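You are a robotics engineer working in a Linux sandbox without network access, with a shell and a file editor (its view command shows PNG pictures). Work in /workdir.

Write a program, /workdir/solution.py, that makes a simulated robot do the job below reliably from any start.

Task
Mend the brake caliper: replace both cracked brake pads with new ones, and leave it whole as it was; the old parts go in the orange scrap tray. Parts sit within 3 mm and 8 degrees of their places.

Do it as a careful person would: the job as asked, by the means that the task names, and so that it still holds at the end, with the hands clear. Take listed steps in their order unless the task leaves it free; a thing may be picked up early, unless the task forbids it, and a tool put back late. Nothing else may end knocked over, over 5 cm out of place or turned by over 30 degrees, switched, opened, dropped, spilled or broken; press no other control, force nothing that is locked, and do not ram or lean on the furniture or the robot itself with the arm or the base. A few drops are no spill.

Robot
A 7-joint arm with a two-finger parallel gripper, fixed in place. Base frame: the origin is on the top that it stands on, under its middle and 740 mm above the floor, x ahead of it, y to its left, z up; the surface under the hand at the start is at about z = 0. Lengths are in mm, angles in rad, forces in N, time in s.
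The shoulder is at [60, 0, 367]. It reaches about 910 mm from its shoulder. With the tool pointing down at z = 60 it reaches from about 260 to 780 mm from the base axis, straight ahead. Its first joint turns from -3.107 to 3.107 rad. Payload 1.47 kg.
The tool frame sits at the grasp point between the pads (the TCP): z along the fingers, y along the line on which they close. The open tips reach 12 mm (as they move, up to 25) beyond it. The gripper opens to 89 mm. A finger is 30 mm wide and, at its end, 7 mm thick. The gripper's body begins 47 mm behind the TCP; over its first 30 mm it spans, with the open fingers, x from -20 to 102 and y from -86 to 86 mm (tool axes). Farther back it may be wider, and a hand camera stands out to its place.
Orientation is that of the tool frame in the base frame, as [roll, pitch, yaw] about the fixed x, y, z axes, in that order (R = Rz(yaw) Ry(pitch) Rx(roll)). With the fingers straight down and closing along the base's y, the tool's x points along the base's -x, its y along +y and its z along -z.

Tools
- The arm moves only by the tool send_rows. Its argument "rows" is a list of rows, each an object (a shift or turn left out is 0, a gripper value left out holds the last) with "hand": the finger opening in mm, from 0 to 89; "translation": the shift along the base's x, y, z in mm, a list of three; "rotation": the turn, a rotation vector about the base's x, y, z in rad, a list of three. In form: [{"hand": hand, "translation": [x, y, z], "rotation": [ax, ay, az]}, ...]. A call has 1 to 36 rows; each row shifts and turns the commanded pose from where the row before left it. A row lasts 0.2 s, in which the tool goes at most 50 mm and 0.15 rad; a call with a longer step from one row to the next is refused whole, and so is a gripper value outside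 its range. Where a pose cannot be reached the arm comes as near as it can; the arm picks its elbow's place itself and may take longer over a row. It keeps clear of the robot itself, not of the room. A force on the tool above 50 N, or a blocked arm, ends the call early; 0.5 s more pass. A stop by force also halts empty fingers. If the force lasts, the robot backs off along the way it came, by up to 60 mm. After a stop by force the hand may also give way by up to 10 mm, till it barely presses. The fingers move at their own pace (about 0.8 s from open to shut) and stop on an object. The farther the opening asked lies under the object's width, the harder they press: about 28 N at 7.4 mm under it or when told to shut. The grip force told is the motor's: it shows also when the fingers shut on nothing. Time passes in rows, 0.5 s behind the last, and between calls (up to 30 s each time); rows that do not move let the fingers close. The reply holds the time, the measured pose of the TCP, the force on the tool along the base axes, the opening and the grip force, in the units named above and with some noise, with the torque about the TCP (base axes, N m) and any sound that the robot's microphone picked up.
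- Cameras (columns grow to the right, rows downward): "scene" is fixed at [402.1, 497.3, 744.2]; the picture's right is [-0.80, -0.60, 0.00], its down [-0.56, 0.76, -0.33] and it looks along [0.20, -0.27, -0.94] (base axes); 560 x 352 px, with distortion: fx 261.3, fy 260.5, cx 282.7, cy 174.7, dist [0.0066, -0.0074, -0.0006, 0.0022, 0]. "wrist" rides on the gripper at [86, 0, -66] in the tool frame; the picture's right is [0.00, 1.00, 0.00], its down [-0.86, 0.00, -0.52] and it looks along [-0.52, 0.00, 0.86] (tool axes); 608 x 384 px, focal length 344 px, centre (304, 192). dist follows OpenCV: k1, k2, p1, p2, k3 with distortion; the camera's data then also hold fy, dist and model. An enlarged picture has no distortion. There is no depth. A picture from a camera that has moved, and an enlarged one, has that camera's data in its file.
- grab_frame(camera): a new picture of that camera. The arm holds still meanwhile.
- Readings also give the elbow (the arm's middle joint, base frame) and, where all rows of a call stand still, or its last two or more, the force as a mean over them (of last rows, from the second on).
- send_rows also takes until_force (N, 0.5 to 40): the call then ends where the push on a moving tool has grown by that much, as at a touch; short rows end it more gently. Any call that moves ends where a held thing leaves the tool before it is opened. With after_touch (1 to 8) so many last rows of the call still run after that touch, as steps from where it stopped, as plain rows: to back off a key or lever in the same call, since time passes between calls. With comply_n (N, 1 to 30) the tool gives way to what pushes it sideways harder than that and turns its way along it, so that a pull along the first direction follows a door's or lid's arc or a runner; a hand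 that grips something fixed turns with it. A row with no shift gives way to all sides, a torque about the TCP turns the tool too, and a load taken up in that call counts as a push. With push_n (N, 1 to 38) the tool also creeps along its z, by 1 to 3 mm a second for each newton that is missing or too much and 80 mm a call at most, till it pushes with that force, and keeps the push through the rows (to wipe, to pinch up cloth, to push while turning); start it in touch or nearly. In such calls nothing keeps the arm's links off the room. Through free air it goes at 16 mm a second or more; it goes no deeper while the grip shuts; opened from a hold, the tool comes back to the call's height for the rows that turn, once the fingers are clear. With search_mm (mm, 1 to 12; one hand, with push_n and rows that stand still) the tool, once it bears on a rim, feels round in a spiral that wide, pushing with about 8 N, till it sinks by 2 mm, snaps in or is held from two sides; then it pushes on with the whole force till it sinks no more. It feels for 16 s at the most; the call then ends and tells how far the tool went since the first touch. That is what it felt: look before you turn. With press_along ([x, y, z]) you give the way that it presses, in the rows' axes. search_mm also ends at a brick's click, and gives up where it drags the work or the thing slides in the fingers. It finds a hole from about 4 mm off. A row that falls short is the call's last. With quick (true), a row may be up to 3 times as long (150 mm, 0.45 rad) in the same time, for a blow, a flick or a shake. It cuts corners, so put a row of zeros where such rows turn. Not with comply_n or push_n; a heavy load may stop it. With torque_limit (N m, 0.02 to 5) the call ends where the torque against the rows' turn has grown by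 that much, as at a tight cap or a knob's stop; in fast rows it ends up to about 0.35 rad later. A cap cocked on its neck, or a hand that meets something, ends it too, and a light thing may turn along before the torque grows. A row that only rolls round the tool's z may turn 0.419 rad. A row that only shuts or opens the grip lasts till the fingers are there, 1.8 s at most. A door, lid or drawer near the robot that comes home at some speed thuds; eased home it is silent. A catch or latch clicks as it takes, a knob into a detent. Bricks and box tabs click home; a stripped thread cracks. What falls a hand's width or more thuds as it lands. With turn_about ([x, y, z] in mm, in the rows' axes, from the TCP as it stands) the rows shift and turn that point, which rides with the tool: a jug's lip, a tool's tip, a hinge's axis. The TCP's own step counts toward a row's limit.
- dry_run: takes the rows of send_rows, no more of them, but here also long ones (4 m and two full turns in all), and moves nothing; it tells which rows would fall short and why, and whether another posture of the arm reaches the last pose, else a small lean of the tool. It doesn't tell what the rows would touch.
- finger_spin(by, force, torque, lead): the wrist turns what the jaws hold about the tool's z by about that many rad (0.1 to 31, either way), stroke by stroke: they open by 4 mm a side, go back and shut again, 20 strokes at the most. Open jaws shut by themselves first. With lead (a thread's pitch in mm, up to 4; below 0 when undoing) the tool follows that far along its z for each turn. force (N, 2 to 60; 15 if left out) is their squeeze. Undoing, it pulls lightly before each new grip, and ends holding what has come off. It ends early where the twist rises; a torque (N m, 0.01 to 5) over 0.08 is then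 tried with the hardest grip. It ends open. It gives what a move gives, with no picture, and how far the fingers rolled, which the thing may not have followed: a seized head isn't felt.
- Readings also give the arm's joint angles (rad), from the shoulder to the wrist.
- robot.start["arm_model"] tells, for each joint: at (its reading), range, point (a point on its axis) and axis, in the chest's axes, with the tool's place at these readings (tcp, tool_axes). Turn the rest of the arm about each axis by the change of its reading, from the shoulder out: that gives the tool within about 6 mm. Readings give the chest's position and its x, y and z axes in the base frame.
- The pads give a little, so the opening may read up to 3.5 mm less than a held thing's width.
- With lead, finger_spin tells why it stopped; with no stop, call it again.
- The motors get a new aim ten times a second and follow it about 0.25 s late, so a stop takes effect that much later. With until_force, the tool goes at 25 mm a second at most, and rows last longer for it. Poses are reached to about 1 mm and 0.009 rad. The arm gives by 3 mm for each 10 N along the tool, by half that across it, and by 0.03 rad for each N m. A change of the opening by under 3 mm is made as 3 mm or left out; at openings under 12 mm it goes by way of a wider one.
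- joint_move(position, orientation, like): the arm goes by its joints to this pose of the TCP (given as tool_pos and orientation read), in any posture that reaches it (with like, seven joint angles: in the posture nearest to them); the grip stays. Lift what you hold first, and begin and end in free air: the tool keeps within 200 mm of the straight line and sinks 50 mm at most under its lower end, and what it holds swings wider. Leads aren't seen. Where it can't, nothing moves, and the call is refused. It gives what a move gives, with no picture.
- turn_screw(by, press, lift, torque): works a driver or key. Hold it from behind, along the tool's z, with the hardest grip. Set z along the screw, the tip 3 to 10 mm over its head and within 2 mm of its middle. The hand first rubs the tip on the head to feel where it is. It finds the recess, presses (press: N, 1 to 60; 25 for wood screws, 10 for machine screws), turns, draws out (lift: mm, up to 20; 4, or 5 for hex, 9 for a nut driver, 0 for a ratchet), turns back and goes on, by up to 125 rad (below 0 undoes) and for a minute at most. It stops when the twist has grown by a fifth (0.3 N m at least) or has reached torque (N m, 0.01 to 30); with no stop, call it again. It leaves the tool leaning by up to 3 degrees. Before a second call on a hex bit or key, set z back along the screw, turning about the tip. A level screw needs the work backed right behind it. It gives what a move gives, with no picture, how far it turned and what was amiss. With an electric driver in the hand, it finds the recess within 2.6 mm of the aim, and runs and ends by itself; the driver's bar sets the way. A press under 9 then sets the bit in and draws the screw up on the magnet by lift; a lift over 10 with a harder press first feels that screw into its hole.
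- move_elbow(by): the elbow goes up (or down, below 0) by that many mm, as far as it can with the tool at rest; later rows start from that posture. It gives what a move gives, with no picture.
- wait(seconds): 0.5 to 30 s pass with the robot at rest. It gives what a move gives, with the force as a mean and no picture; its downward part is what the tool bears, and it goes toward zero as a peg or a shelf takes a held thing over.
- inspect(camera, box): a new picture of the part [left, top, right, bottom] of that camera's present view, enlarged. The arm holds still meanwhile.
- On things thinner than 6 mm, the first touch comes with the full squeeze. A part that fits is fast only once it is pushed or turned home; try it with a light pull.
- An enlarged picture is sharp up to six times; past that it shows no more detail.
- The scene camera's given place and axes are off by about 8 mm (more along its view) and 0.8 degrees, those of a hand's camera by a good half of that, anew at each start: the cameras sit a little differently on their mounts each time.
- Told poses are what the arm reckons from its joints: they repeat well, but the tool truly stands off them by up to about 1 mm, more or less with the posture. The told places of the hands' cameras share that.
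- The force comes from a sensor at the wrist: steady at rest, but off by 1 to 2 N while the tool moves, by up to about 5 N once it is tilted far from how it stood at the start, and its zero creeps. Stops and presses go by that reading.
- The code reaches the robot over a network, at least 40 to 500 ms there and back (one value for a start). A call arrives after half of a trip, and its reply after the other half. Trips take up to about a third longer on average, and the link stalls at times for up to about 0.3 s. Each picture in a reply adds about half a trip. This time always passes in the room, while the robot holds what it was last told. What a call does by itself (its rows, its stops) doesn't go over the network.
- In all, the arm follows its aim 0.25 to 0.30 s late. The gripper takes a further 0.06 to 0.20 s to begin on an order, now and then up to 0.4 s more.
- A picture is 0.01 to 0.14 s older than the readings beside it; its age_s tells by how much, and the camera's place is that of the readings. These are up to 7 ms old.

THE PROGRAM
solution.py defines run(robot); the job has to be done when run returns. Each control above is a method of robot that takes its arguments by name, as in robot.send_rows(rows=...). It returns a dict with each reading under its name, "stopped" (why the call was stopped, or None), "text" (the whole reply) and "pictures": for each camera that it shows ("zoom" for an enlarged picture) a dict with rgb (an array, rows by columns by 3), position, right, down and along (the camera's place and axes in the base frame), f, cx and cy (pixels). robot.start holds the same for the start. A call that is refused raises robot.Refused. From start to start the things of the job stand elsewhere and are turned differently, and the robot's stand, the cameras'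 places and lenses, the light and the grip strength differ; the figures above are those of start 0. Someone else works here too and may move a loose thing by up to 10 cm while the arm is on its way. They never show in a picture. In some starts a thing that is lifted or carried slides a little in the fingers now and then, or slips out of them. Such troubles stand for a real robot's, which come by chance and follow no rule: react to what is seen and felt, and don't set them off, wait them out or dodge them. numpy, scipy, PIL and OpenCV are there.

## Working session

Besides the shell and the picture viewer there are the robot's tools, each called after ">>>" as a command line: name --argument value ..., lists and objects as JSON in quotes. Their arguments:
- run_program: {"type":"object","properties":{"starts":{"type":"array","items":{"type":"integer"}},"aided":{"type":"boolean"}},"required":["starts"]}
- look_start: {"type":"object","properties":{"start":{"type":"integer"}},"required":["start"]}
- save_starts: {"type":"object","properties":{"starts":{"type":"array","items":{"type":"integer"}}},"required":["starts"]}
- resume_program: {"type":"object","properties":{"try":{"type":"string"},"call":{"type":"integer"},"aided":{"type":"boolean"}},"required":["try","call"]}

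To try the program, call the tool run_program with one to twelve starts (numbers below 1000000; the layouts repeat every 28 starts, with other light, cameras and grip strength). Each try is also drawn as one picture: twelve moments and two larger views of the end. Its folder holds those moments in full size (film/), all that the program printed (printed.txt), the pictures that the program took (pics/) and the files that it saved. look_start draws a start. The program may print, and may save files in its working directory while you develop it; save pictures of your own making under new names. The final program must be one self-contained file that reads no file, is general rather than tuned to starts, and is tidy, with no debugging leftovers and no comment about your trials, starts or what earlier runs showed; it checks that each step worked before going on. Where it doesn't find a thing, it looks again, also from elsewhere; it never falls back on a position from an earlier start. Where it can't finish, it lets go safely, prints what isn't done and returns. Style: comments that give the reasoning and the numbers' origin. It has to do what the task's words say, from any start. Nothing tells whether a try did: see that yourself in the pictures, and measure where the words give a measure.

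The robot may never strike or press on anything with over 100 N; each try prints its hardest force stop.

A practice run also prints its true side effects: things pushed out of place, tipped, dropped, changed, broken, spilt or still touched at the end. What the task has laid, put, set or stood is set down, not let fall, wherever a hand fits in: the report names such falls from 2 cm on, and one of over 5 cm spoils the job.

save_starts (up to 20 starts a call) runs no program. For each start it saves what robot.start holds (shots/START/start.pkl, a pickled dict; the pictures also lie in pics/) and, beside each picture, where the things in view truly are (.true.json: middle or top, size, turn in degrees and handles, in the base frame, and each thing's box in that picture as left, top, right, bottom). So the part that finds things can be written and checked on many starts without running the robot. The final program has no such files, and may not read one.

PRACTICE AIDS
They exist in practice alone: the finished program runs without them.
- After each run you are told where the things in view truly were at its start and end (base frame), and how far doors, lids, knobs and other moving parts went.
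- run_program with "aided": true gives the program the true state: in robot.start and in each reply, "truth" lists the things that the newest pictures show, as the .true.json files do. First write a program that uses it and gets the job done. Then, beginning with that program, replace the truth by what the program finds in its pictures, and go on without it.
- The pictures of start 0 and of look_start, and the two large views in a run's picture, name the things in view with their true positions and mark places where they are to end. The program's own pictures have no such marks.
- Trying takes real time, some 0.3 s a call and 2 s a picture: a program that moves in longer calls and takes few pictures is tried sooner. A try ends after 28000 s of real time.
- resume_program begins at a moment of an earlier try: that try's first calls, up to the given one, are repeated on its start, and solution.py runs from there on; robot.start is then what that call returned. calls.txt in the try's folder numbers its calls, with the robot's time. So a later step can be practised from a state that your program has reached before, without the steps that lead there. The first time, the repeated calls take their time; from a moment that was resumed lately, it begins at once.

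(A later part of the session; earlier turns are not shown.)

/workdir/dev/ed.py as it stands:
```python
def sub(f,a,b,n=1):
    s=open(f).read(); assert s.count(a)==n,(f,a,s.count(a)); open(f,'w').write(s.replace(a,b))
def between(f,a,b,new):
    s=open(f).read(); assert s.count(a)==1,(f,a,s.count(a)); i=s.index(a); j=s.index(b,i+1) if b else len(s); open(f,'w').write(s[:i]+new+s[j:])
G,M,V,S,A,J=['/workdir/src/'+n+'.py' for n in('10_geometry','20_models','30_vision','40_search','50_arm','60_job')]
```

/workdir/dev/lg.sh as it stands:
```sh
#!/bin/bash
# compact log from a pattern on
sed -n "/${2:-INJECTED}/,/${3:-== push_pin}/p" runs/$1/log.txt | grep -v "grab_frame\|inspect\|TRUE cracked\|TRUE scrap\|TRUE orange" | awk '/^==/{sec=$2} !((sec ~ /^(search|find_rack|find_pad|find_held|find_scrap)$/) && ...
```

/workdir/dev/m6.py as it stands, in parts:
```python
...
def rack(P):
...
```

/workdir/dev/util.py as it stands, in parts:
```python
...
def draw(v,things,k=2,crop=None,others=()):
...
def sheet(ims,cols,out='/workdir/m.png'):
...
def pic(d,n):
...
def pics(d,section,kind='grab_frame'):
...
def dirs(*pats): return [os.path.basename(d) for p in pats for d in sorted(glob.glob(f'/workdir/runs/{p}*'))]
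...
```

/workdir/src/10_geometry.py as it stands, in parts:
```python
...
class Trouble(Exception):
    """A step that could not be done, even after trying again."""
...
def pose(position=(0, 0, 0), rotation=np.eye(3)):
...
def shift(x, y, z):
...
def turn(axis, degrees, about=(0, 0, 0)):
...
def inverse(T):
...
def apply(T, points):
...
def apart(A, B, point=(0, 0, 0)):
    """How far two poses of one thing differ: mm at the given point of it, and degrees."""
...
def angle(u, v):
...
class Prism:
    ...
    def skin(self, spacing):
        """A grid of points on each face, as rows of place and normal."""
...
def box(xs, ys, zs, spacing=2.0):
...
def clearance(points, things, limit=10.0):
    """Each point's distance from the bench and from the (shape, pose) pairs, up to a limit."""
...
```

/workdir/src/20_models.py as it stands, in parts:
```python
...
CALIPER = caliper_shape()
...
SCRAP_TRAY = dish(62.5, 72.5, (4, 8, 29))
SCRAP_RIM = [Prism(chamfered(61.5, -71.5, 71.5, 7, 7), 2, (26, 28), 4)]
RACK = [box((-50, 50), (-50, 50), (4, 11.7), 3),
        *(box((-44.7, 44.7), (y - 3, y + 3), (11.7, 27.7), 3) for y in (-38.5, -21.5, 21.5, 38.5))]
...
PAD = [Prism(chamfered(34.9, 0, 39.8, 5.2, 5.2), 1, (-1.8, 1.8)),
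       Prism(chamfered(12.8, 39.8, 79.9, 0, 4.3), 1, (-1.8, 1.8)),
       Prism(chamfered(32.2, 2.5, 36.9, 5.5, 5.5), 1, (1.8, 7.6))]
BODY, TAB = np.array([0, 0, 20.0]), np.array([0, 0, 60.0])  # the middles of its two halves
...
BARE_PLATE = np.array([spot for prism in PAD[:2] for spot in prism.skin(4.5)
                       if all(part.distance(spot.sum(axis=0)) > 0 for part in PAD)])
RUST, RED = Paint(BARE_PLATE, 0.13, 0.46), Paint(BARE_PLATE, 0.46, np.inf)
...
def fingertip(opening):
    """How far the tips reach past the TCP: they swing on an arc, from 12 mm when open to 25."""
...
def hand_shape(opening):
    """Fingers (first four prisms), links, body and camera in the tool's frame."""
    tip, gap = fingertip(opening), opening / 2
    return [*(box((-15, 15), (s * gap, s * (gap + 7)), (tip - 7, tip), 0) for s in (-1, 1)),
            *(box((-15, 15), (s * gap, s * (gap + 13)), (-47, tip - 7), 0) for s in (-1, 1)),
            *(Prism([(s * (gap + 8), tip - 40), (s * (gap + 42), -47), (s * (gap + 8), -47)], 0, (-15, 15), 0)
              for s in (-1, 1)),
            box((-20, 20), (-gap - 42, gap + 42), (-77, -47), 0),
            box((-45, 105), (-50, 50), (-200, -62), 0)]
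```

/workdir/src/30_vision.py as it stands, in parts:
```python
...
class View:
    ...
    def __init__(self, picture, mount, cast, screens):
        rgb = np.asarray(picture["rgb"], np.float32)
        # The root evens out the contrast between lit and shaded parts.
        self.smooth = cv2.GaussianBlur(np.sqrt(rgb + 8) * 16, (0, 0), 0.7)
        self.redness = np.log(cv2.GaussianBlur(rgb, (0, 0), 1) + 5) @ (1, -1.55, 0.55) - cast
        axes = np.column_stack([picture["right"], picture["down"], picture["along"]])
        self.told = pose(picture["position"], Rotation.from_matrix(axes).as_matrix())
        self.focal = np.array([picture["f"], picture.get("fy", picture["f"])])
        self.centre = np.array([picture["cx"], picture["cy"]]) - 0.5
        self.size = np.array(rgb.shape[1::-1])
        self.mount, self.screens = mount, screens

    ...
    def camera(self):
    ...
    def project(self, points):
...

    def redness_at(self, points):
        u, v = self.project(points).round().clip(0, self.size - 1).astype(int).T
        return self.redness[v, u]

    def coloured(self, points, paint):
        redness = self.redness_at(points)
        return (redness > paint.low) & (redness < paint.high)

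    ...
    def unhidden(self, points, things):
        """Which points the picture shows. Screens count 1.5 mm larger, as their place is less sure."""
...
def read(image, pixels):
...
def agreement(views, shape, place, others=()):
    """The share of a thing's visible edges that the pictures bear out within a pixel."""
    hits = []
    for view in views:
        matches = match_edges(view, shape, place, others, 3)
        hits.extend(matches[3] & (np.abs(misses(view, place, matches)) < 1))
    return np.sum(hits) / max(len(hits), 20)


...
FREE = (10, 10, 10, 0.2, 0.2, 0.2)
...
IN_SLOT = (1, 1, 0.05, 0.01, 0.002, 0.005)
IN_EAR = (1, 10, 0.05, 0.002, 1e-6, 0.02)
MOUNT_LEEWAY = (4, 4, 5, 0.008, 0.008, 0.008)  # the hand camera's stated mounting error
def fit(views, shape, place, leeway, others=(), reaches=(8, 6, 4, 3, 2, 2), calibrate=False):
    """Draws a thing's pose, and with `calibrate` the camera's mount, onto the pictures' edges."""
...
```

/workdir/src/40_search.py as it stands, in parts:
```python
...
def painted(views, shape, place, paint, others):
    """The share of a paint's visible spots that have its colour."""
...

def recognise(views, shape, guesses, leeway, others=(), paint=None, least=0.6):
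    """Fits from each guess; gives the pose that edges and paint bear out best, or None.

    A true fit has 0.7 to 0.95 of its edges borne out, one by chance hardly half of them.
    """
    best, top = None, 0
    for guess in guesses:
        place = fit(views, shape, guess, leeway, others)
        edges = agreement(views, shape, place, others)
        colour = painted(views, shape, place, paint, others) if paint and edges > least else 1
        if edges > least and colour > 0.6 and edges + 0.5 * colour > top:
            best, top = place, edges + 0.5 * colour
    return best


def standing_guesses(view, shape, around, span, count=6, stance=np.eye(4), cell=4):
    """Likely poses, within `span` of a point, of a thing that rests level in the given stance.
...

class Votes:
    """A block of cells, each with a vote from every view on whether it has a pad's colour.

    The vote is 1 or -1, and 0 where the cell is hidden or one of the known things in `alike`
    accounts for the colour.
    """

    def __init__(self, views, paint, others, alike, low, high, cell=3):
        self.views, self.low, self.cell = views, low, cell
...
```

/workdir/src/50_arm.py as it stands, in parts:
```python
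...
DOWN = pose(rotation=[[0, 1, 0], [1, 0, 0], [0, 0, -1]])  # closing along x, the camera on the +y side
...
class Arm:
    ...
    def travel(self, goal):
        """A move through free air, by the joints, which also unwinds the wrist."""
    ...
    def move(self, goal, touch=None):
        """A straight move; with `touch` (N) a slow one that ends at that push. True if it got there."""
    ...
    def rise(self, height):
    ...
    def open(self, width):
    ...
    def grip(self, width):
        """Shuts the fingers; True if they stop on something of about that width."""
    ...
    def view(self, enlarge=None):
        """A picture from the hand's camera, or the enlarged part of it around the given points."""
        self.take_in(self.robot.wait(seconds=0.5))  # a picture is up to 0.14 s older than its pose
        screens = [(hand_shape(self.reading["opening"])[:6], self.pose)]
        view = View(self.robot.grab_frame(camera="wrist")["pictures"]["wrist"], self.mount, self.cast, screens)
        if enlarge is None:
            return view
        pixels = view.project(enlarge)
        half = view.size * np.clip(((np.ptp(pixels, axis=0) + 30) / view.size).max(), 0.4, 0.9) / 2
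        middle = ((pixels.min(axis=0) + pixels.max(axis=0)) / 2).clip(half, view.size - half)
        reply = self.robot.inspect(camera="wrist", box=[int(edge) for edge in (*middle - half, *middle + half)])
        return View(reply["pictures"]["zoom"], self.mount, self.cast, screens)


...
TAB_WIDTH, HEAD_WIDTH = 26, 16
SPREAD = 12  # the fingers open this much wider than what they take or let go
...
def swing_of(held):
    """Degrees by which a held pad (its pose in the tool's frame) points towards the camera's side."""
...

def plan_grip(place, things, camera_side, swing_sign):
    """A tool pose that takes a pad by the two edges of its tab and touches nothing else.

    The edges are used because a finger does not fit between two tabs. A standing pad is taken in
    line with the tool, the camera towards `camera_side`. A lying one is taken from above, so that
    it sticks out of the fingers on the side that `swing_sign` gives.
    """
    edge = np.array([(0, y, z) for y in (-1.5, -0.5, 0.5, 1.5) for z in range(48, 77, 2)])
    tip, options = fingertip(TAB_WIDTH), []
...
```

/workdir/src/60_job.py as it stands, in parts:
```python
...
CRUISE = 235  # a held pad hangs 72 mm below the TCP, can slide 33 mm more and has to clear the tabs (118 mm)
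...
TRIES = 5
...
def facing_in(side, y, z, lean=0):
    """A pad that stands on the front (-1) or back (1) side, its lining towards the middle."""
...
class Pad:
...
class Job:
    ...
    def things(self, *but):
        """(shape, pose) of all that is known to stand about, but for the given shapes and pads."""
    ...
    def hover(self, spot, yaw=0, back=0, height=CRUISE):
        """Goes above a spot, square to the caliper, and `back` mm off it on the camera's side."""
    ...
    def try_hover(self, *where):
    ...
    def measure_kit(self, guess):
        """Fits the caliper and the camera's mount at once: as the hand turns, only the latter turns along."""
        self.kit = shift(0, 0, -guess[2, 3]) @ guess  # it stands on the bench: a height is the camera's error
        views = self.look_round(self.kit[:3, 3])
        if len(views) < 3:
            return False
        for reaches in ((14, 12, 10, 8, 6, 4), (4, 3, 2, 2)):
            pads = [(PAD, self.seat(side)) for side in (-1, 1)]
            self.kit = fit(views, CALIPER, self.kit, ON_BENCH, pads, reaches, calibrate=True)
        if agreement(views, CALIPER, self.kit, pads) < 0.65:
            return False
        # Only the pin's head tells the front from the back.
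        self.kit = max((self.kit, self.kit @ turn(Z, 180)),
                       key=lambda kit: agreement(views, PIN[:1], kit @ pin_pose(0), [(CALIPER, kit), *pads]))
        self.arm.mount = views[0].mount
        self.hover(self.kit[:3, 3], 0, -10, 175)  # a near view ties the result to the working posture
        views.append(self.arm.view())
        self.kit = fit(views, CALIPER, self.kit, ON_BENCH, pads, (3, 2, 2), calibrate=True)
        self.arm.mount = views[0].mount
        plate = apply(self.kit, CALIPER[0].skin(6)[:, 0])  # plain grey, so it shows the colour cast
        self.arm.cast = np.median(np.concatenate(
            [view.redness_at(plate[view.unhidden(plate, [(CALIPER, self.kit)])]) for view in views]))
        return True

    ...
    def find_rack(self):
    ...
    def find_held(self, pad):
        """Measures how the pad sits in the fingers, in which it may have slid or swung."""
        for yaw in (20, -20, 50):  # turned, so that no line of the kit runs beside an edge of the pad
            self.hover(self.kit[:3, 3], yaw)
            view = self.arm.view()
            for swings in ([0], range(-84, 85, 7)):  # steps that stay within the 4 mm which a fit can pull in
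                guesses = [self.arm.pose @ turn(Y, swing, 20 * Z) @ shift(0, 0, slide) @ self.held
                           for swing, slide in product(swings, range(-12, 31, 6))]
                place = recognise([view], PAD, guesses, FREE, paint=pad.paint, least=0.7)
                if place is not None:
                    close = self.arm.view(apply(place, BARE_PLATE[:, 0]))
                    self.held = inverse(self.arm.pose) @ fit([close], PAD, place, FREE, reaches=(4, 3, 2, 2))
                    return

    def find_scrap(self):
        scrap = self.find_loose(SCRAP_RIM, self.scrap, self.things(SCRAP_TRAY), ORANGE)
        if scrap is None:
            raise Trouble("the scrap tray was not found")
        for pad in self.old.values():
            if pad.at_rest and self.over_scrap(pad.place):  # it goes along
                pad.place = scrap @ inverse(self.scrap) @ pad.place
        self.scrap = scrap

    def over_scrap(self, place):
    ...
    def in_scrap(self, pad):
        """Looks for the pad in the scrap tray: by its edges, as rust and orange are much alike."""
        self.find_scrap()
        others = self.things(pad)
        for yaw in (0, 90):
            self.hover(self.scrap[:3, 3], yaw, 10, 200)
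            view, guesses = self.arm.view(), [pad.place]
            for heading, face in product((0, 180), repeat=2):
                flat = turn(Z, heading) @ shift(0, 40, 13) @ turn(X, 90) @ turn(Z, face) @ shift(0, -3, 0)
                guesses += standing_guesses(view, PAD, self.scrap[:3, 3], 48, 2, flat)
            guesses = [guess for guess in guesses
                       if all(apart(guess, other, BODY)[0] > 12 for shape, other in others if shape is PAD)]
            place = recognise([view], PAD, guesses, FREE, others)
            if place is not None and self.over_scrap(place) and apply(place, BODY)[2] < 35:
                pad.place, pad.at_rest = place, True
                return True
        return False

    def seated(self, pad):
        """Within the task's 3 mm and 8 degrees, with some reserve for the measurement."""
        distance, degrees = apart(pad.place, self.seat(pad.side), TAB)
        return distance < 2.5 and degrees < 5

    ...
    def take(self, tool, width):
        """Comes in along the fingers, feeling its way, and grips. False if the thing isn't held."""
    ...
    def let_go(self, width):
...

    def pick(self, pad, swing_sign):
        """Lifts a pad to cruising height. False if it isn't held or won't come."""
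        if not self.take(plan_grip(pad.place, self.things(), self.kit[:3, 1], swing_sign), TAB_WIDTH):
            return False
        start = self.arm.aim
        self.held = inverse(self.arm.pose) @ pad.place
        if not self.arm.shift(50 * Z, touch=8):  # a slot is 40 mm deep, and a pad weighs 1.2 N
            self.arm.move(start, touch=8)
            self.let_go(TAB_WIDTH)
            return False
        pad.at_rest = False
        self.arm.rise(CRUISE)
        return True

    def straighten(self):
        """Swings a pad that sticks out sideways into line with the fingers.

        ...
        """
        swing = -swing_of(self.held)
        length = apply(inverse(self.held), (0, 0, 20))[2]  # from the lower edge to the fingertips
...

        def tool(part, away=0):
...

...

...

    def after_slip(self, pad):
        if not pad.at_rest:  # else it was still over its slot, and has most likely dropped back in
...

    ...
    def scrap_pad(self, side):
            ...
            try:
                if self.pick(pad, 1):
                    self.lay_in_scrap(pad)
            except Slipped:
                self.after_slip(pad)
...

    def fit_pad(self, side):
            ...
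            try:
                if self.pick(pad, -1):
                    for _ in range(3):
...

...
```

```bash
cd /workdir && export OMP_NUM_THREADS=1 && cat >> dev/util.py <<'E'
def true_held(v):
    """pose of the held pad from the truth (centre to 1 mm, tilt to 1 degree); both signs of the swing"""
    t=max((t for t in v.r['truth'] if 'brake pad' in t['name']),key=lambda t:t['centre'][2])
    flip=0 if v.r['held'][1,0]>0 else 180
    out=[]
    for s in(1,-1):
        R=v.tool@turn(Y,s*t.get('tilt',0))@inverse(DOWN)@turn(Z,flip)
        out.append(pose(t['centre']-R[:3,:3]@(0,3,40),R[:3,:3]))
    return out
E
cat > /tmp/h.py <<'E'
exec(open('/workdir/dev/util.py').read())
HELD=(0.3,10,10,.2,.002,.002)
ims=[]
for d,ks in(('016_start21',(3,7)),('016_start20',(3,)),('016_start26',(2,)),('016_start25',(2,))):
    P=pics(d,'find_held'); I=pics(d,'find_held','inspect'); P=[n for n in P if n+1 not in I]
    for k in ks:
        v=pic(d,P[k]); p=recognise([v],PAD,true_held(v),HELD,least=0); h=inverse(v.tool)@p
        print(d,P[k],apply(inverse(h),(0,0,24)),'%.1f'%swing_of(h),'prior',apply(inverse(v.r['held']),(0,0,24)),'%.1f'%swing_of(v.r['held']),agreement([v],PAD,p),painted([v],PAD,p,RED,[]))
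        ims.append(draw(v,[(PAD,p)],2,crop=(190,130,420,384)))
sheet(ims[:4],4)
E
python3 /tmp/h.py
```

```text
016_start21 186 [-0.17  9.61 38.13] 13.1 prior [-0.11  6.85 53.93] 0.0 0.6542056074766355 0.8958333333333334
016_start21 206 [-0.3   9.46 38.1 ] 13.0 prior [-0.98  9.6  42.87] 6.7 0.6915887850467289 0.8958333333333334
016_start20 187 [ -0.14 -12.59  68.75] -9.4 prior [-0.57 -5.06 56.09] -0.0 0.8253968253968254 0.9222222222222223
016_start26 85 [ 0.17 -4.87 46.99] 0.3 prior [ 0.12 -4.28 46.66] 0.0 0.7217391304347827 0.01875
016_start25 168 [ 0.19  7.44 51.23] 8.0 prior [ 0.26  2.14 57.44] 0.0 0.7261904761904762 0.8970588235294118
```

View /workdir/m.png

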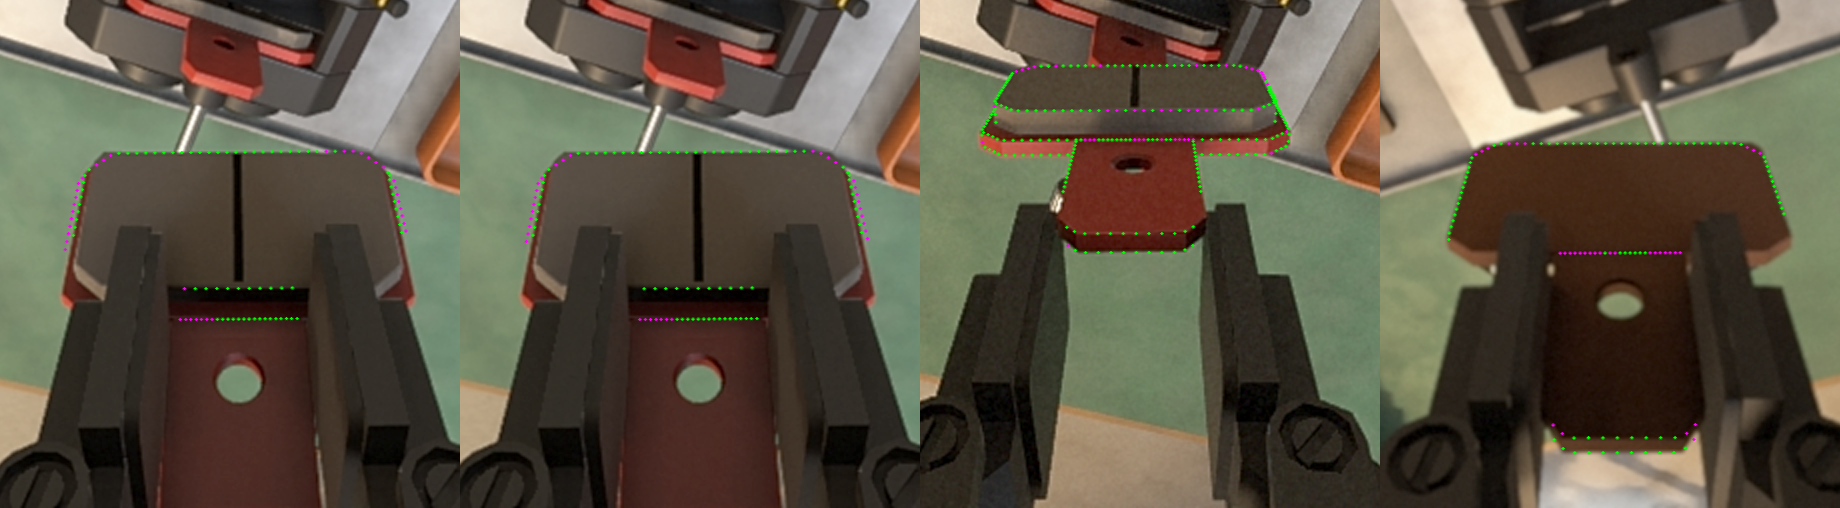

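```bash
cd /workdir && export OMP_NUM_THREADS=1; dev/lg.sh 016_start21 "^257 joint" | grep -v "6.6 78" | awk '{k=$0} !(/^TRUE/ && last ~ /^TRUE/ && sec=="find_held") {print} /^==/{sec=$2} {last=$0}' | grep -v "None 0.1" | head -70; grep -h "touch=5" runs/015_start1[0-9]/log.txt | grep " op 2[56]" | cut -c1-130 | head -6
cat > /tmp/h.py <<'E'
exec(open('/workdir/dev/util.py').read())
ims=[]
for d,n in(('016_start20',187),('016_start20',pics('016_start20','find_pad')[1]),('016_start20',pics('016_start20','measure_kit')[1])):
    v=pic(d,n); im=draw(v,[],2)
    for pr in hand_shape(v.r['opening'])[:6]:
        q=((v.project(apply(v.tool,pr.corners))+.5)*2).astype(int); m=len(q)//2
        for a,b in [(k+i,k+(i+1)%m) for k in(0,m) for i in range(m)]+[(i,i+m) for i in range(m)]: cv2.line(im,tuple(q[a]),tuple(q[b]),(0,255,255),1)
    ims.append(im[400:,600:1150])
sheet(ims,3)
E
python3 /tmp/h.py
```

```text
257 joint [-83.3 62.4 235 -9.6 2.2 -17.8] F [0.2 0.3 -0.3] op 37.5
258  [-82.7 63.1 154.9 -9.7 2.3 -17.7] F [-0.2 0.4 -0.1] op 37.5
259  [-83.1 63.2 81.1 -9.6 2.3 -17.7] F [0 0.3 -0.1] op 37.5 T5
260  [-84.5 57.5 46.5 -9.6 2.3 -17.7] F [-0.1 0.3 0.] op 37.5 T5
261  [-84.3 57.6 46.7 -9.6 2.3 -17.7] F [0.3 0.6 -0.1] op 26.0
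TRUE new  [-93.4 31 23.] -18.0 90
262  [-84.6 57 96.3 -9.5 2.3 -17.7] F [0.1 0.3 -1.3] op 26.0 T8
TRUE new  [-94.4 31 73.] -18.0 90
263  [-85.2 57.4 235.9 -9.7 2.4 -17.7] F [-0.1 0.2 -1.2] op 26.0
TRUE new  [-94.4 31 212.] -18.0 90
== straighten
264 joint [100.4 -10.4 235.5 -0.3 0.1 -90.] F [-0.3 0.6 -1.5] op 26.0
TRUE new  [76.7 -9.4 207.] -91.0 80
265  [100.1 -10.8 174.6 30.9 -31.2 -85.8] F [-0.4 1.5 -2.2] op 26.0
TRUE new  [99.7 -10.3 138.] -91.0 40
266  [100.2 -10.3 113.8 31.4 -31.2 -85.9] F [-0.6 1.1 -2.4] op 26.0 T10
TRUE new  [99.7 -9.3 77.] -91.0 40
267  [84.8 -10.3 113.9 31.4 -31.2 -85.9] F [-0.5 1.4 -2.] op 26.0 T10
TRUE new  [84.7 -9.3 77.] -91.0 40
268  [79.9 -11 120.5 25.2 -25.2 -87.5] F [0 1.2 -1.8] op 26.0 T10
TRUE new  [79.7 -10.4 82.] -90.0 31
269  [74.6 -10.6 126.4 19.1 -18.8 -88.2] F [-0.2 1.3 -1.9] op 26.0 T10
TRUE new  [73.7 -10.4 86.] -90.0 21
270  [69.2 -10.3 130.1 12.5 -12.6 -89.3] F [0.3 0.9 -1.9] op 26.0 T10
TRUE new  [67.7 -10.4 89.] -90.0 12
271  [63.5 -10.8 132.5 6.4 -6.4 -89.9] F [1 0.4 -1.3] op 26.0 T10
TRUE new  [61.7 -10.4 92.] -90.0 2
272  [57.2 -10.5 133.8 -0.2 0.2 -90.1] F [1.3 0 -1.7] op 26.0 T10
TRUE new  [55.7 -10.4 94.] -90.0 9
273  [71.8 -10.3 133.4 -0.3 0.2 -90.] F [0 0.6 -1.7] op 26.0
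TRUE new  [69.7 -9.4 94.] -90.0 9
274  [71.1 -11.1 234.6 -0.2 0.3 -90.1] F [-0.1 0.4 -1.8] op 26.0
TRUE new  [68.7 -10.4 195.] -90.0 9
== find_held
TRUE new  [0.7 -0.6 196.] 20.0 9
> PAD [0.1 2.5 155 9.8 1.2 19.4] [1.1 -1.3 194.9] e0.77 c0.81 0.1s
held [-0.2 7.6 55.4] swing 9.7
== lower_into_slot
== find_held
> PAD [0.1 2.5 155 9.9 1.1 19.4] [1.1 -1.3 194.9] e0.77 c0.81 0.1s
held [-0.2 7.6 55.4] swing 9.7
TRUE new  [-0.3 7.4 197.] -180.0 1
== find_held
TRUE new  [-5.3 14.3 178.] -160.0 11
> PAD None 2.0s
TRUE new  [4.7 14.4 177.] 160.0 11
> PAD None 2.0s
TRUE new  [-11.3 10.3 177.] -130.0 11
> PAD None 2.1s
held [-0.2 7.6 55.4] swing 9.7
TRUE new  [-0.3 -7.6 176.] 0.0 1
== find_held
TRUE new  [-5.3 14.3 177.] -160.0 10
> PAD None 2.1s
TRUE new  [5.7 14.4 178.] 160.0 10
> PAD None 2.1s
TRUE new  [-11.3 10.3 178.] -130.0 10
> PAD None 2.2s
held [-0.2 7.6 55.4] swing 9.7
TRUE new  [0.7 -4.6 176.] 0.0 1
== find_held
TRUE new  [-5.3 14.3 178.] -160.0 10
> PAD None 2.2s
TRUE new  [4.7 14.4 177.] 160.0 10
> PAD None 2.1s
TRUE new  [-11.3 9.3 178.] -130.0 10
> PAD [57.8 -48.2 219.2 -88.6 -42.4 37.] [27.4 -23 212.2] e0.82 c0.67 2.2s
held [0.7 0.5 75.7] swing -96.4
332 joint_move REFUSED it found no way there; nothing moved
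== withdraw
127 send_ t178 [ 0.1 -13.4 108.8 -0.1 0. -0. ] F [-0.4 -0.1 0. ] op 25.9 touch=5 stopped in row 23: the force on th
156 send_ t214 [ 0.7 14.6 108.6 -0.2 0.1 -0. ] F [-0.4 -0.2 0.6] op 25.9 touch=5 stopped in row 23: the force on th
124 send_ t193 [ 0.1 -12.4 114. -0.6 0.1 0.3] F [ 0.2 0.6 -0.5] op 26.0 touch=5 stopped in row 23: the force on th
153 send_ t235 [ -0.6 14.9 108.8 0.3 -0. 0.3] F [0.5 0.6 0.2] op 26.0 touch=5 stopped in row 23: the force on th
124 send_ t186 [ 0.2 -12.4 109. -0.5 0.4 -0.4] F [ 0.4 -0. -1.1] op 25.9 touch=5 stopped in row 23: the force on th
153 send_ t228 [ 0.5 15.8 108.6 -0.3 0.2 0. ] F [-0. -0.3 0.1] op 25.9 touch=5 stopped in row 23: the force on th
```

View /workdir/m.png

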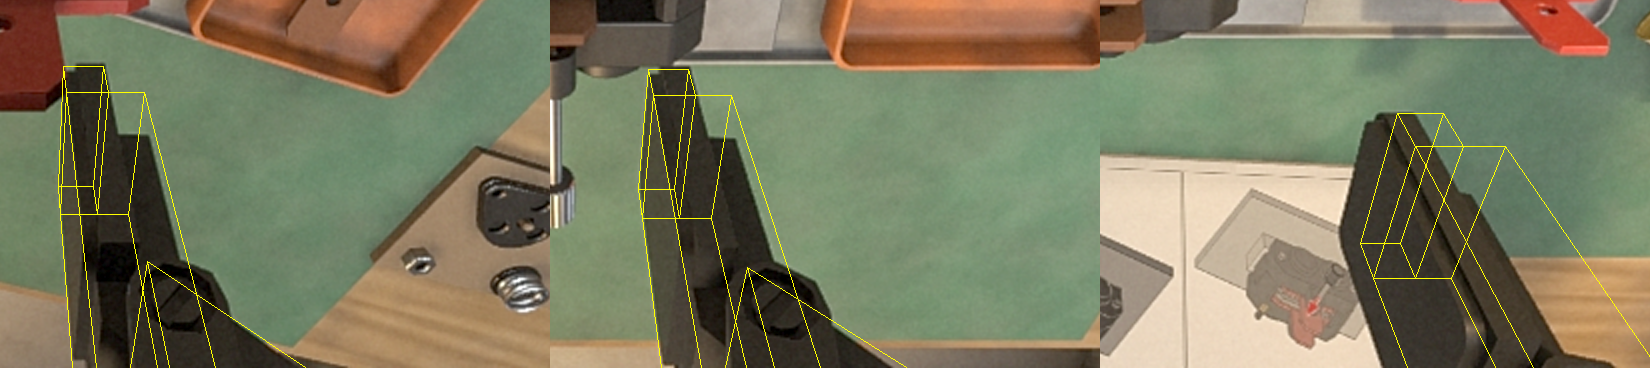

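```bash
cd /workdir && sed -n '/^28[0-9] inspect/,/^297/p' runs/016_start21/log.txt | grep -v "cracked\|grab\|inspect" | cut -c1-140 | tail -26
```

```text
> recognise PAD [ 0.1 2.5 155. 9.9 1.1 19.4] [ 1.1 -1.3 194.9] e0.77 c0.81 0.1s
held [-0.2 7.6 55.4] swing 9.7
287 joint t481 [ -0.3 -0.8 235.5 0.9 14.8 -179.4] F [ 0.2 0.5 -1.5] op 26.0
TRUE new brake pad [ -0.3 7.4 197. ] -180.0 1
288 send_ t482 [ -0.2 -0.8 205. 0.9 14.8 -179.2] F [ 0.1 0.4 -1.6] op 26.0
TRUE new brake pad [ -0.3 7.4 167. ] -180.0 1
289 send_ t486 [ -0.1 -0.9 137.1 0.9 14.8 -179.2] F [ 0.1 0.9 -2.4] op 26.0 touch=5 stopped in row 19: the force on th
TRUE new brake pad [-0.3 -6.6 78. ] 0.0 2
TRUE new brake pad [-0.3 7.4 99. ] -180.0 1
290 send_ t490 [ -0.6 -1.1 186.7 0.9 14.8 -179.4] F [-0.1 -0. -3.1] op 26.0 touch=15
TRUE new brake pad [ -0.3 -6.6 128. ] 0.0 1
TRUE new brake pad [ -0.3 7.4 148. ] -180.0 1
291 send_ t491 [ -0.6 -1.8 235. 0.9 14.8 -179.4] F [ 0.2 0.1 -2.9] op 26.0
TRUE new brake pad [ -0.3 -6.6 176. ] 0.0 1
TRUE new brake pad [ -0.3 7.4 196. ] -180.0 1
== find_held
292 joint t496 [ -0.2 0.1 235.1 -0.2 0. 19.8] F [-0. 0.4 -2.7] op 26.0
TRUE new brake pad [ -5.3 14.3 178. ] -160.0 11
TRUE new brake pad [ 0.7 -0.6 196. ] 20.0 8
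TRUE new brake pad [ 0.7 -1.6 196. ] 20.0 9
TRUE new brake pad [ 0.7 -0.6 196. ] 20.0 9
> recognise PAD None 0.1s
> recognise PAD None 2.0s
295 joint t501 [ -0.1 -0.1 234.6 0.1 0.3 -19.9] F [-0. 0.4 -2.7] op 26.0
TRUE new brake pad [ 4.7 14.4 177. ] 160.0 11
TRUE new brake pad [ -0.3 -0.6 195. ] -20.0 9
```

```bash
cd /workdir && export OMP_NUM_THREADS=1 && python3 - <<'E'
exec(open('dev/ed.py').read())
sub(M,"(tip - 7, tip)","(tip - 12, tip)"); sub(M,"(-47, tip - 7)","(-47, tip - 12)")
sub(M,"RACK = [","BACKDROP = [box((-400, 400), (190, 400), (0, 280), 0)]  # kept clear for the leaflet behind the kit\nRACK = [")
sub(V,"max(len(hits), 20)","max(len(hits), 60)  # a few samples could agree by chance")
sub(V,"IN_EAR = (","IN_FINGERS = (0.5, 10, 10, 0.2, 0.003, 0.003)\nIN_EAR = (")
sub(S,"paint=None, least=0.6):","paint=None, least=0.6, possible=lambda place: True):")
sub(S,'''    for guess in guesses:
        place = fit(views, shape, guess, leeway, others)
        edges = agreement(views, shape, place, others)
''','''    for guess in filter(possible, guesses):
        place = fit(views, shape, guess, leeway, others)
        edges = agreement(views, shape, place, others) if possible(place) else 0
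''')
sub(A,'''        screens = [(hand_shape(self.reading["opening"])[:6], self.pose)]
''','''        # The edges by which a thing is held do show, so fingers that hold count as a little open.
        screens = [(hand_shape(self.reading["opening"] + 5 * bool(self.held_width))[:6], self.pose)]
''')
between(A,"def plan_grip",None,'''def share_held(held):
    """The share of the tab's straight edges, 42 to 76 mm up the pad, that lies between the fingers."""
    x, _, z = apply(held, list(product([0], (-1.5, -0.5, 0.5, 1.5), range(42, 77, 2)))).T
    return np.mean((np.abs(x) < 15) & (z < fingertip(TAB_WIDTH)))


def hand_points(opening):
    """Points all over the hand, closely set on the fingers."""
    return np.concatenate([np.vstack([prism.corners, prism.skin(4 if k < 4 else 12)[:, 0]])
                           for k, prism in enumerate(hand_shape(opening))])


def plan_grip(place, things, camera_side):
    """A tool pose that takes a pad by the two edges of its tab and touches nothing else.

    The edges are used because a finger does not fit between two tabs. A standing pad is taken in
    line with the tool; a lying one from above, so that it sticks out of the fingers sideways.
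    Where there is a choice, the camera faces `camera_side`.
    """
    options = []
    for swing, flip in product(range(-110, 111, 10), (0, 180)):
        # 4 mm towards its back, the 30 mm wide fingers stay 8 mm off the neighbouring tab.
        frame = shift(0, -4, TAB[2]) @ turn(X, swing) @ DOWN @ turn(Z, flip)
        axes = (place @ frame)[:3, :3].T
        lean = angle(axes[2], -Z)
        for aside, depth in product(range(-20, 21, 4), range(-12, 14)) if lean < 40 else ():
            tool = frame @ shift(aside, 0, depth - fingertip(TAB_WIDTH))
            share = share_held(inverse(tool))
            awkward = lean / 150 + 0.25 * (swing != 0) + 0.05 * (axes[0] @ camera_side < 0)
            options += [(awkward + (abs(aside) - depth) / 60 - min(share, 0.7), place @ tool)] if share > 0.2 else []
    best, lowest, points = None, np.inf, hand_points(TAB_WIDTH + SPREAD)
    for cost, tool in sorted(options, key=lambda option: option[0]):
        if cost >= lowest:
            break
        room = clearance(apply(tool, points), things, 3).min()
        if room > 0.5 and cost + (3 - room) / 10 < lowest:
            best, lowest = tool, cost + (3 - room) / 10
    if best is None:
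        raise Trouble("a pad lies where the fingers cannot get at its tab")
    return best


''')
between(J,"        for yaw in (20, -20, 50)","    def find_scrap",'''        arm = self.arm

        def between_fingers(place):
            return share_held(shift(0, 0, -4) @ inverse(arm.pose) @ place) > 0  # also by the tab's very end

        for yaw in (20, -20, 50):  # turned, so that no line of the kit runs beside an edge of the pad
            self.hover(self.kit[:3, 3], yaw)
            view = arm.view()
            # First a plain slide, then any pose, in steps within the 4 mm that a fit can pull in.
            for swings, asides, least in (([0], [0], 0.78), (range(-88, 89, 8), range(-12, 13, 6), 0.6)):
                guesses = [arm.pose @ shift(aside, 0, slide) @ turn(Y, swing, 20 * Z) @ self.held
                           for swing, aside, slide in product(swings, asides, range(-21, 29, 7))]
                place = recognise([view], PAD, guesses, IN_FINGERS, (), pad.paint, least, between_fingers)
                if place is not None:
                    # Its distance is the least sure; an enlarged picture settles that.
                    views, sight = [view, arm.view(apply(place, BARE_PLATE[:, 0]))], view.camera[:3, 2]
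                    fits = [fit(views, PAD, pose(k * sight) @ place, IN_FINGERS, reaches=(3, 2, 2))
                            for k in range(-6, 7, 2)]
                    self.held = inverse(arm.pose) @ max(fits, key=lambda found: agreement(views, PAD, found))
                    return
        raise Trouble("the pad in the fingers cannot be made out")

''')
sub(J,'''    def pick(self, pad, swing_sign):
        """Lifts a pad to cruising height. False if it isn't held or won't come."""
        if not self.take(plan_grip(pad.place, self.things(), self.kit[:3, 1], swing_sign), TAB_WIDTH):''','''    def pick(self, pad):
        """Lifts a pad to cruising height. False if it isn't held or won't come."""
        if not self.take(plan_grip(pad.place, [*self.things(), (BACKDROP, self.kit)], self.kit[:3, 1]), TAB_WIDTH):''')
between(J,"        swing = -swing_of(self.held)","    def after_slip",'''        swing = swing_of(self.held)
        length = apply(inverse(self.held), 20 * Z)[2]  # from the lower edge to the fingertips
        pivot, yaw = apply(self.held, length * Z), np.copysign(90, swing)
        wall = 58 + (8 if swing * self.held[1, 0] > 0 else 2)  # the lining or the back meets the face

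        def tool(part, away=0):
            # The pad starts 40 degrees aslant at most. 10 mm off the middle, the fingers miss the bleed nipple.
            return (self.kit @ shift(wall + away, -10, 50) @ turn(Y, part * min(abs(swing), 40)) @ pose(length * Z)
                    @ turn(Y, -part * abs(swing)) @ turn(Z, yaw) @ DOWN @ pose(-pivot))

        self.hover(tool(1, 15)[:3, 3], yaw)
        self.arm.move(shift(0, 0, 60) @ tool(1, 15))
        for goal in (tool(1, 15), *(tool(part) for part in np.linspace(1, 0, 6))):
            if not self.arm.move(goal, touch=10):
                break
        self.held = turn(Y, -swing, pivot) @ self.held
        self.arm.shift(15 * self.kit[:3, 0])
        self.arm.rise(CRUISE)

    def lay_in_scrap(self, pad):
        """Sets the held pad's lower edge on the tray's floor, the pad leaning far over, and lets go."""
        swing = swing_of(self.held)
        if abs(swing) < 35:
            self.find_held(pad)
        # The hand leans towards the front, camera up, so far that the pad leans by 60 degrees.
        tool = turn(X, np.clip(60 - swing, 0, 60)) @ DOWN if swing > -35 else turn(X, max(60 + swing, 0)) @ turn(Z, 180) @ DOWN
        self.find_scrap()
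        # The second pad's body comes to lie on the first one's tab, 40 mm on.
        tool = self.scrap @ shift(0, 35 - 20 * pad.side, 14) @ tool @ pose(-self.held[:3, 3])
        self.hover(tool[:3, 3], 0 if swing > -35 else 180)
        if not (self.arm.move(shift(0, 0, 130) @ tool) and self.arm.move(shift(0, 0, 30) @ tool, touch=6)):
            raise Trouble("the arm does not reach into the scrap tray")
        self.arm.move(shift(0, 0, -15) @ tool, touch=3)
        pad.place = self.arm.pose @ self.held
        self.let_go(TAB_WIDTH)

    def lower_into_slot(self, pad, seat):
        """Lowers the held pad into a slot; where it catches, lifts it, looks and tries beside that."""
        for aside in (0, 1, -1, 2, -2, 3, -3):
            tool = seat @ shift(0, aside, 0) @ inverse(self.held)
            self.arm.travel(shift(0, 0, CRUISE - tool[2, 3]) @ tool)
            self.arm.move(shift(0, 0, 88) @ tool)  # its lower edge is now just above a neighbour's tab
            touched = not self.arm.move(shift(0, 0, -6) @ tool, touch=5)
            # A slot is at least 16 mm deep: with 10 mm left the pad is in it, and has slid in the grip.
            if touched and self.arm.pose[2, 3] - tool[2, 3] < 10:
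                pad.place = seat
                self.let_go(TAB_WIDTH)
                return
            self.arm.shift(50 * Z, touch=15)
            self.find_held(pad)
        raise Trouble("a new pad does not go into its slot")

    def insert(self, pad):
        """Brings the held pad into the caliper or, if it needs a better grip first, into the rack."""
        for _ in range(TRIES):
            if abs(swing_of(self.held)) > 25:
                self.straighten()
            self.find_held(pad)
            if abs(swing_of(self.held)) <= 25:
                break
        else:
            raise Trouble("a new pad cannot be stood upright")
        seat = self.kit @ facing_in(pad.side, 10.2, 38)
        # Fingers that are as far apart as a tab is wide would catch the neighbour's tab too.
        neighbours = [(PAD, other.place) for other in self.pads if other.at_rest]
        if clearance(apply(seat @ inverse(self.held), hand_points(TAB_WIDTH)), neighbours).min() < 1.5:
            self.find_rack()
            seat = self.rack @ facing_in(pad.side, 33, 12)
        self.lower_into_slot(pad, seat)

''')
sub(J,"self.pick(pad, 1)","self.pick(pad)")
between(J,"                if self.pick(pad, -1):","            except Slipped","                if self.pick(pad):\n                    self.insert(pad)\n")
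E
cat > /tmp/h.py <<'E'
exec(open('/workdir/dev/util.py').read())
class A:
    def view(s,e=None):
        v=pic(s.d,s.n if e is None or s.z is None else s.z); v.screens=[(hand_shape(v.r['opening']+5)[:6],v.tool)]; return v
for d in dirs(*sys.argv[1:]):
    P=pics(d,'find_held'); I=pics(d,'find_held','inspect'); P=[n for n in P if n+1 not in I and n<290]
    out=[]
    for n in P:
        v=pic(d,n); j=Job.__new__(Job); j.arm=a=A(); a.d=d;a.n=n;a.z=n+3 if n+3 in I else None; a.pose=v.tool; j.kit=v.r['kit']; j.held=v.r['held']; j.hover=lambda *a:0
        t=max((t for t in v.r['truth'] if 'brake pad' in t['name']),key=lambda t:t['centre'][2]); t0=time.time()
        try: j.find_held(Pad(RED if 'new' in t['name'] else RUST,1,None))
        except Trouble: out.append('%d FAIL'%n); continue
        p=v.tool@j.held; e=v.tool[:3,:3].T@(apply(p,(0,3,40))-t['centre'])
        out.append('%d%s x%.1f z%.1f s%.0f/%d e%.2f %.0fs'%(n,'' if a.z else '*',e[0],e[2],swing_of(j.held),t.get('tilt',0),agreement([a.view()],PAD,p),time.time()-t0))
    print(d[4:],' | '.join(out))
E
python3 /tmp/h.py 016 014_start13 014_start2 015_start18
```

```text
start20 50 x0.3 z0.1 s1/0 e0.78 0s | 82 x1.1 z-0.6 s-0/0 e0.89 8s | 118 x0.7 z0.8 s0/1 e0.86 0s | 187 x0.4 z0.9 s-9/10 e0.83 8s | 193 x0.5 z0.9 s-9/10 e0.85 0s | 203 x0.9 z0.2 s-10/10 e0.84 0s
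start21 50 x-0.7 z0.3 s1/0 e0.77 0s | 82 x-0.4 z-0.2 s0/0 e0.78 0s | 118 x-1.1 z0.9 s1/0 e0.81 0s | 186* x0.2 z-0.6 s14/14 e0.77 8s | 189* x0.7 z-0.9 s15/14 e0.81 0s | 192* x-0.9 z0.4 s15/14 e0.81 8s | 195 x0.3 z-1.1 s14/14 e0.75 8s | 206 x1.4 z-1.6 s14/14 e0.69 8s | 217 x0.5 z-0.8 s14/14 e0.81 7s | 228* x-0.1 z0.1 s16/15 e0.77 7s | 231 x2.4 z-2.9 s14/15 e0.73 7s | 277 x-0.6 z0.9 s10/9 e0.78 0s | 283 x-0.6 z0.9 s10/9 e0.79 8s
start22 50 x0.2 z0.5 s-1/1 e0.81 0s | 82 x0.5 z-0.3 s1/1 e0.79 8s | 133 x-0.1 z0.3 s1/0 e0.89 0s | 162 x0.2 z-0.3 s-0/0 e0.82 0s
start24 50 x-0.7 z0.1 s1/1 e0.85 0s | 82 x-0.7 z0.6 s0/1 e0.78 0s | 118 x-0.6 z0.4 s-1/1 e0.87 0s | 161 x-0.9 z-0.0 s-0/0 e0.88 0s
start25 50 x-0.8 z0.2 s0/0 e0.83 0s | 82 x-0.6 z0.5 s-0/0 e0.78 0s | 168 x-1.3 z0.4 s8/7 e0.76 8s | 174 x-1.3 z0.4 s8/7 e0.73 7s | 203 x-1.5 z0.2 s-1/1 e0.87 0s
start26 50 x-0.5 z0.3 s1/1 e0.75 0s | 82* x-1.2 z0.6 s-0/0 e0.73 8s | 85 x-2.1 z-0.3 s0/0 e0.76 8s | 171 x-1.2 z0.4 s4/4 e0.77 8s | 177 x-1.0 z0.2 s4/4 e0.79 8s | 206 x-0.8 z-0.3 s-1/1 e0.82 0s
start13 50* x-0.9 z1.3 s-0/0 e0.86 0s | 53 x-0.8 z0.7 s0/1 e0.83 0s
start2 50 x0.6 z0.1 s1/1 e0.81 0s
start23 50 x-1.2 z0.2 s2/1 e0.76 0s | 82 x-0.6 z-0.1 s0/0 e0.77 0s | 117 x-1.5 z0.4 s1/0 e0.82 0s | 146 x-0.4 z0.6 s0/0 e0.83 0s
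start18 50 x-0.4 z0.0 s1/0 e0.87 0s | 82 x-1.0 z0.3 s0/0 e0.86 0s | 118 x-0.5 z0.9 s-0/1 e0.88 0s | 147 x-1.2 z-0.2 s0/0 e0.84 0s
```

```bash
cd /workdir && export OMP_NUM_THREADS=1 && python3 - <<'E'
exec(open('dev/ed.py').read())
sub(J,"([0], [0], 0.78)","([0], [0], 0.72)")
sub(J,'''        raise Trouble("the pad in the fingers cannot be made out")
''','')
sub(J,'''"""Measures how the pad sits in the fingers, in which it may have slid or swung."""''','''"""Measures how the pad has slid or swung in the fingers, unless they hide it."""''')
between(J,"        swing = swing_of(self.held)\n        if abs(swing) < 35:","        if not (self.arm.move(shift(0, 0, 130)",'''        self.find_held(pad)
        self.find_scrap()
        swing = swing_of(self.held)
        yaw, swing = (180, -swing) if swing < -35 else (0, swing)  # a pad that sticks out points to the back
        lean = turn(X, np.clip(60 - swing, 0, 60)) @ turn(Z, yaw) @ DOWN  # at 60 degrees the wrist clears the bench
        # The second pad's body comes to lie on the first one's tab, 40 mm on.
        tool = self.scrap @ shift(0, 35 - 20 * pad.side, 14) @ lean @ pose(-self.held[:3, 3])
        self.hover(tool[:3, 3], yaw)
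''')
sub(J,'''            if abs(swing_of(self.held)) > 25:
                self.straighten()
            self.find_held(pad)
            if abs(swing_of(self.held)) <= 25:
                break
''','''            self.find_held(pad)
            if abs(swing_of(self.held)) < 25:  # the hand can lean that far
                break
            self.straighten()
''')
between(J,"        others = self.things(pad)\n        for yaw in (0, 90)","    def seated",'''        others = self.things(pad)

        def inside(place):
            return (self.over_scrap(place) and apply(place, BODY)[2] < 35
                    and all(apart(place, other, BODY)[0] > 8 for shape, other in others if shape is PAD))

        for yaw in (0, 90, 180):
            if self.try_hover(self.scrap[:3, 3], yaw, 10, 200):
                view = self.arm.view()
                place = recognise([view], PAD, lying_guesses(view, apply(self.scrap, 8 * Z), 48), FREE, others,
                                  least=0.55, possible=inside)
                if place is not None:
                    pad.place, pad.at_rest = place, True
                    return True
        return False

''')
sub(S,"class Votes",'''def lying_guesses(view, around, span):
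    """Likely poses of a pad that lies flat, either face up, on a surface through the given point."""
    stances = [turn(Z, heading) @ shift(0, 40, 6) @ turn(X, 90) @ turn(Z, face) @ shift(0, -3, 0)
               for heading, face in product((0, 180), repeat=2)]
    return [guess for stance in stances for guess in standing_guesses(view, PAD, around, span, 4, stance, 3)]


class Votes''')
E
cat > /tmp/s.py <<'E'
exec(open('/workdir/dev/util.py').read())
out=[]
for d in dirs(*sys.argv[1:]):
    P=[n for n in pics(d,'find_scrap') if pic(d,n).tool[2,3]<215]
    for k,n in enumerate(P[:2]):
        v=pic(d,n); j=Job.__new__(Job); j.kit=v.r['kit']; j.scrap=v.r['scrap']; j.rack=v.r['rack']; j.drawn=48; j.try_hover=lambda p,y,*a:y==0; j.find_scrap=lambda:0
        j.arm=type('A',(),{'view':lambda s:v})(); ps=[Pad(RED if p[0] else RUST,*p[1:3]) for p in v.r['pads']]; j.old=dict(zip((-1,1),ps)); j.new={}
        t0=time.time(); r=j.in_scrap(ps[k])
        e=min(np.linalg.norm(apply(ps[k].place,(0,3,40))-t['centre']) for t in v.r['truth'] if 'cracked' in t['name'])
        out.append('%s %.0fmm e%.2f'%(r,e,agreement([v],PAD,ps[k].place,j.things(ps[k]))))
        if k==0 and j.in_scrap(ps[1]): out.append('FALSEPOS %.2f'%agreement([v],PAD,ps[1].place,j.things(ps[1])))
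print(' | '.join(out),time.time()-t0)
E
python3 /tmp/s.py 015 016
```

```text
True 5mm e0.78 | FALSEPOS 0.61 | True 1mm e0.65 | True 11mm e0.68 | FALSEPOS 0.85 | True 1mm e0.75 | True 5mm e0.90 | FALSEPOS 0.59 | True 1mm e0.73 | True 5mm e0.82 | True 1mm e0.86 | True 2mm e0.83 | True 2mm e0.89 | True 6mm e0.77 | FALSEPOS 0.66 | True 1mm e0.81 | True 5mm e0.83 | FALSEPOS 0.62 | True 1mm e0.74 | True 5mm e0.90 | FALSEPOS 0.67 | True 2mm e0.72 | True 2mm e0.74 | FALSEPOS 0.61 | True 1mm e0.67 | True 6mm e0.84 | FALSEPOS 0.67 | True 2mm e0.88 | True 5mm e0.84 | FALSEPOS 0.58 | True 5mm e0.83 | True 5mm e0.79 | FALSEPOS 0.67 | True 1mm e0.86 | True 6mm e0.76 | FALSEPOS 0.56 | True 2mm e0.73 | True 4mm e0.75 | FALSEPOS 0.66 | True 2mm e0.72 0.33674073219299316
```

```bash
cd /workdir && export OMP_NUM_THREADS=1 && python3 - <<'E'
exec(open('dev/ed.py').read())
between(J,'''        """Looks for the pad in the scrap tray''',"    def seated",'''        """Looks for the pad in the scrap tray. Rust is as red as the tray, but a quarter darker."""
        self.find_scrap()
        others, floor = self.things(pad), apply(self.scrap, SCRAP_TRAY[0].skin(8)[:, 0])

        def inside(place):
            on_pad, on_floor = (view.light_at(points) for points in (apply(place, BARE_PLATE[:, 0]), floor))
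            return (self.over_scrap(place) and np.percentile(on_pad, 75) < 0.87 * np.percentile(on_floor, 75)
                    and all(apart(place, other, BODY)[0] > 18 for shape, other in others if shape is PAD))

        for yaw in (0, 90, 180):
            if self.try_hover(self.scrap[:3, 3], yaw, 10, 200):
                view = self.arm.view()
                guesses = lying_guesses(view, apply(self.scrap, 8 * Z), 48)
                place = recognise([view], PAD, guesses, FREE, others, least=0.55, possible=inside)
                if place is not None:
                    pad.place, pad.at_rest = place, True
                    return True
        return False

''')
between(V,"    def redness_at","    def coloured",'''    def pixels_at(self, points):
        return tuple(self.project(points).round().clip(0, self.size - 1).astype(int).T[::-1])

''')
sub(V,"redness = self.redness_at(points)","redness = self.redness[self.pixels_at(points)]")
sub(V,"        axes = np.column","        self.red = rgb[..., 0]\n        axes = np.column")
sub(J,"view.redness_at(plate[view.unhidden(plate, [(CALIPER, self.kit)])]) for","view.redness[view.pixels_at(plate)][view.unhidden(plate, [(CALIPER, self.kit)])] for")
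sub(J,"view.light_at(points) for points in","view.red[view.pixels_at(p)] for p in")
E
sed -i "s/^        if k==0 and/        out[-1]+=' r%.2f'%(np.percentile(v.red[v.pixels_at(apply(ps[k].place,BARE_PLATE[:,0]))],75)\/np.percentile(v.red[v.pixels_at(apply(j.scrap,SCRAP_TRAY[0].skin(8)[:,0]))],75))\n&/" /tmp/s.py; python3 /tmp/s.py 015 016 014_start23 | sed 's/True //g'
```

```text
5mm e0.78 r0.69 | False 6mm e0.18 r0.89 | 11mm e0.68 r0.65 | 8mm e0.66 r0.87 | 5mm e0.90 r0.65 | False 7mm e0.53 r0.91 | 5mm e0.82 r0.67 | False 8mm e0.21 r0.89 | 2mm e0.83 r0.66 | False 6mm e0.31 r0.91 | 6mm e0.77 r0.64 | False 6mm e0.18 r0.88 | 5mm e0.83 r0.65 | False 7mm e0.25 r0.89 | 5mm e0.90 r0.64 | False 9mm e0.21 r0.88 | 2mm e0.74 r0.65 | False 7mm e0.24 r0.92 | 6mm e0.84 r0.64 | 7mm e0.61 r0.86 | 5mm e0.84 r0.65 | 5mm e0.83 r0.87 | 5mm e0.79 r0.66 | False 7mm e0.27 r0.92 | 6mm e0.76 r0.65 | False 6mm e0.35 r0.94 | 4mm e0.75 r0.66 | 2mm e0.72 r0.85 0.30218982696533203
```

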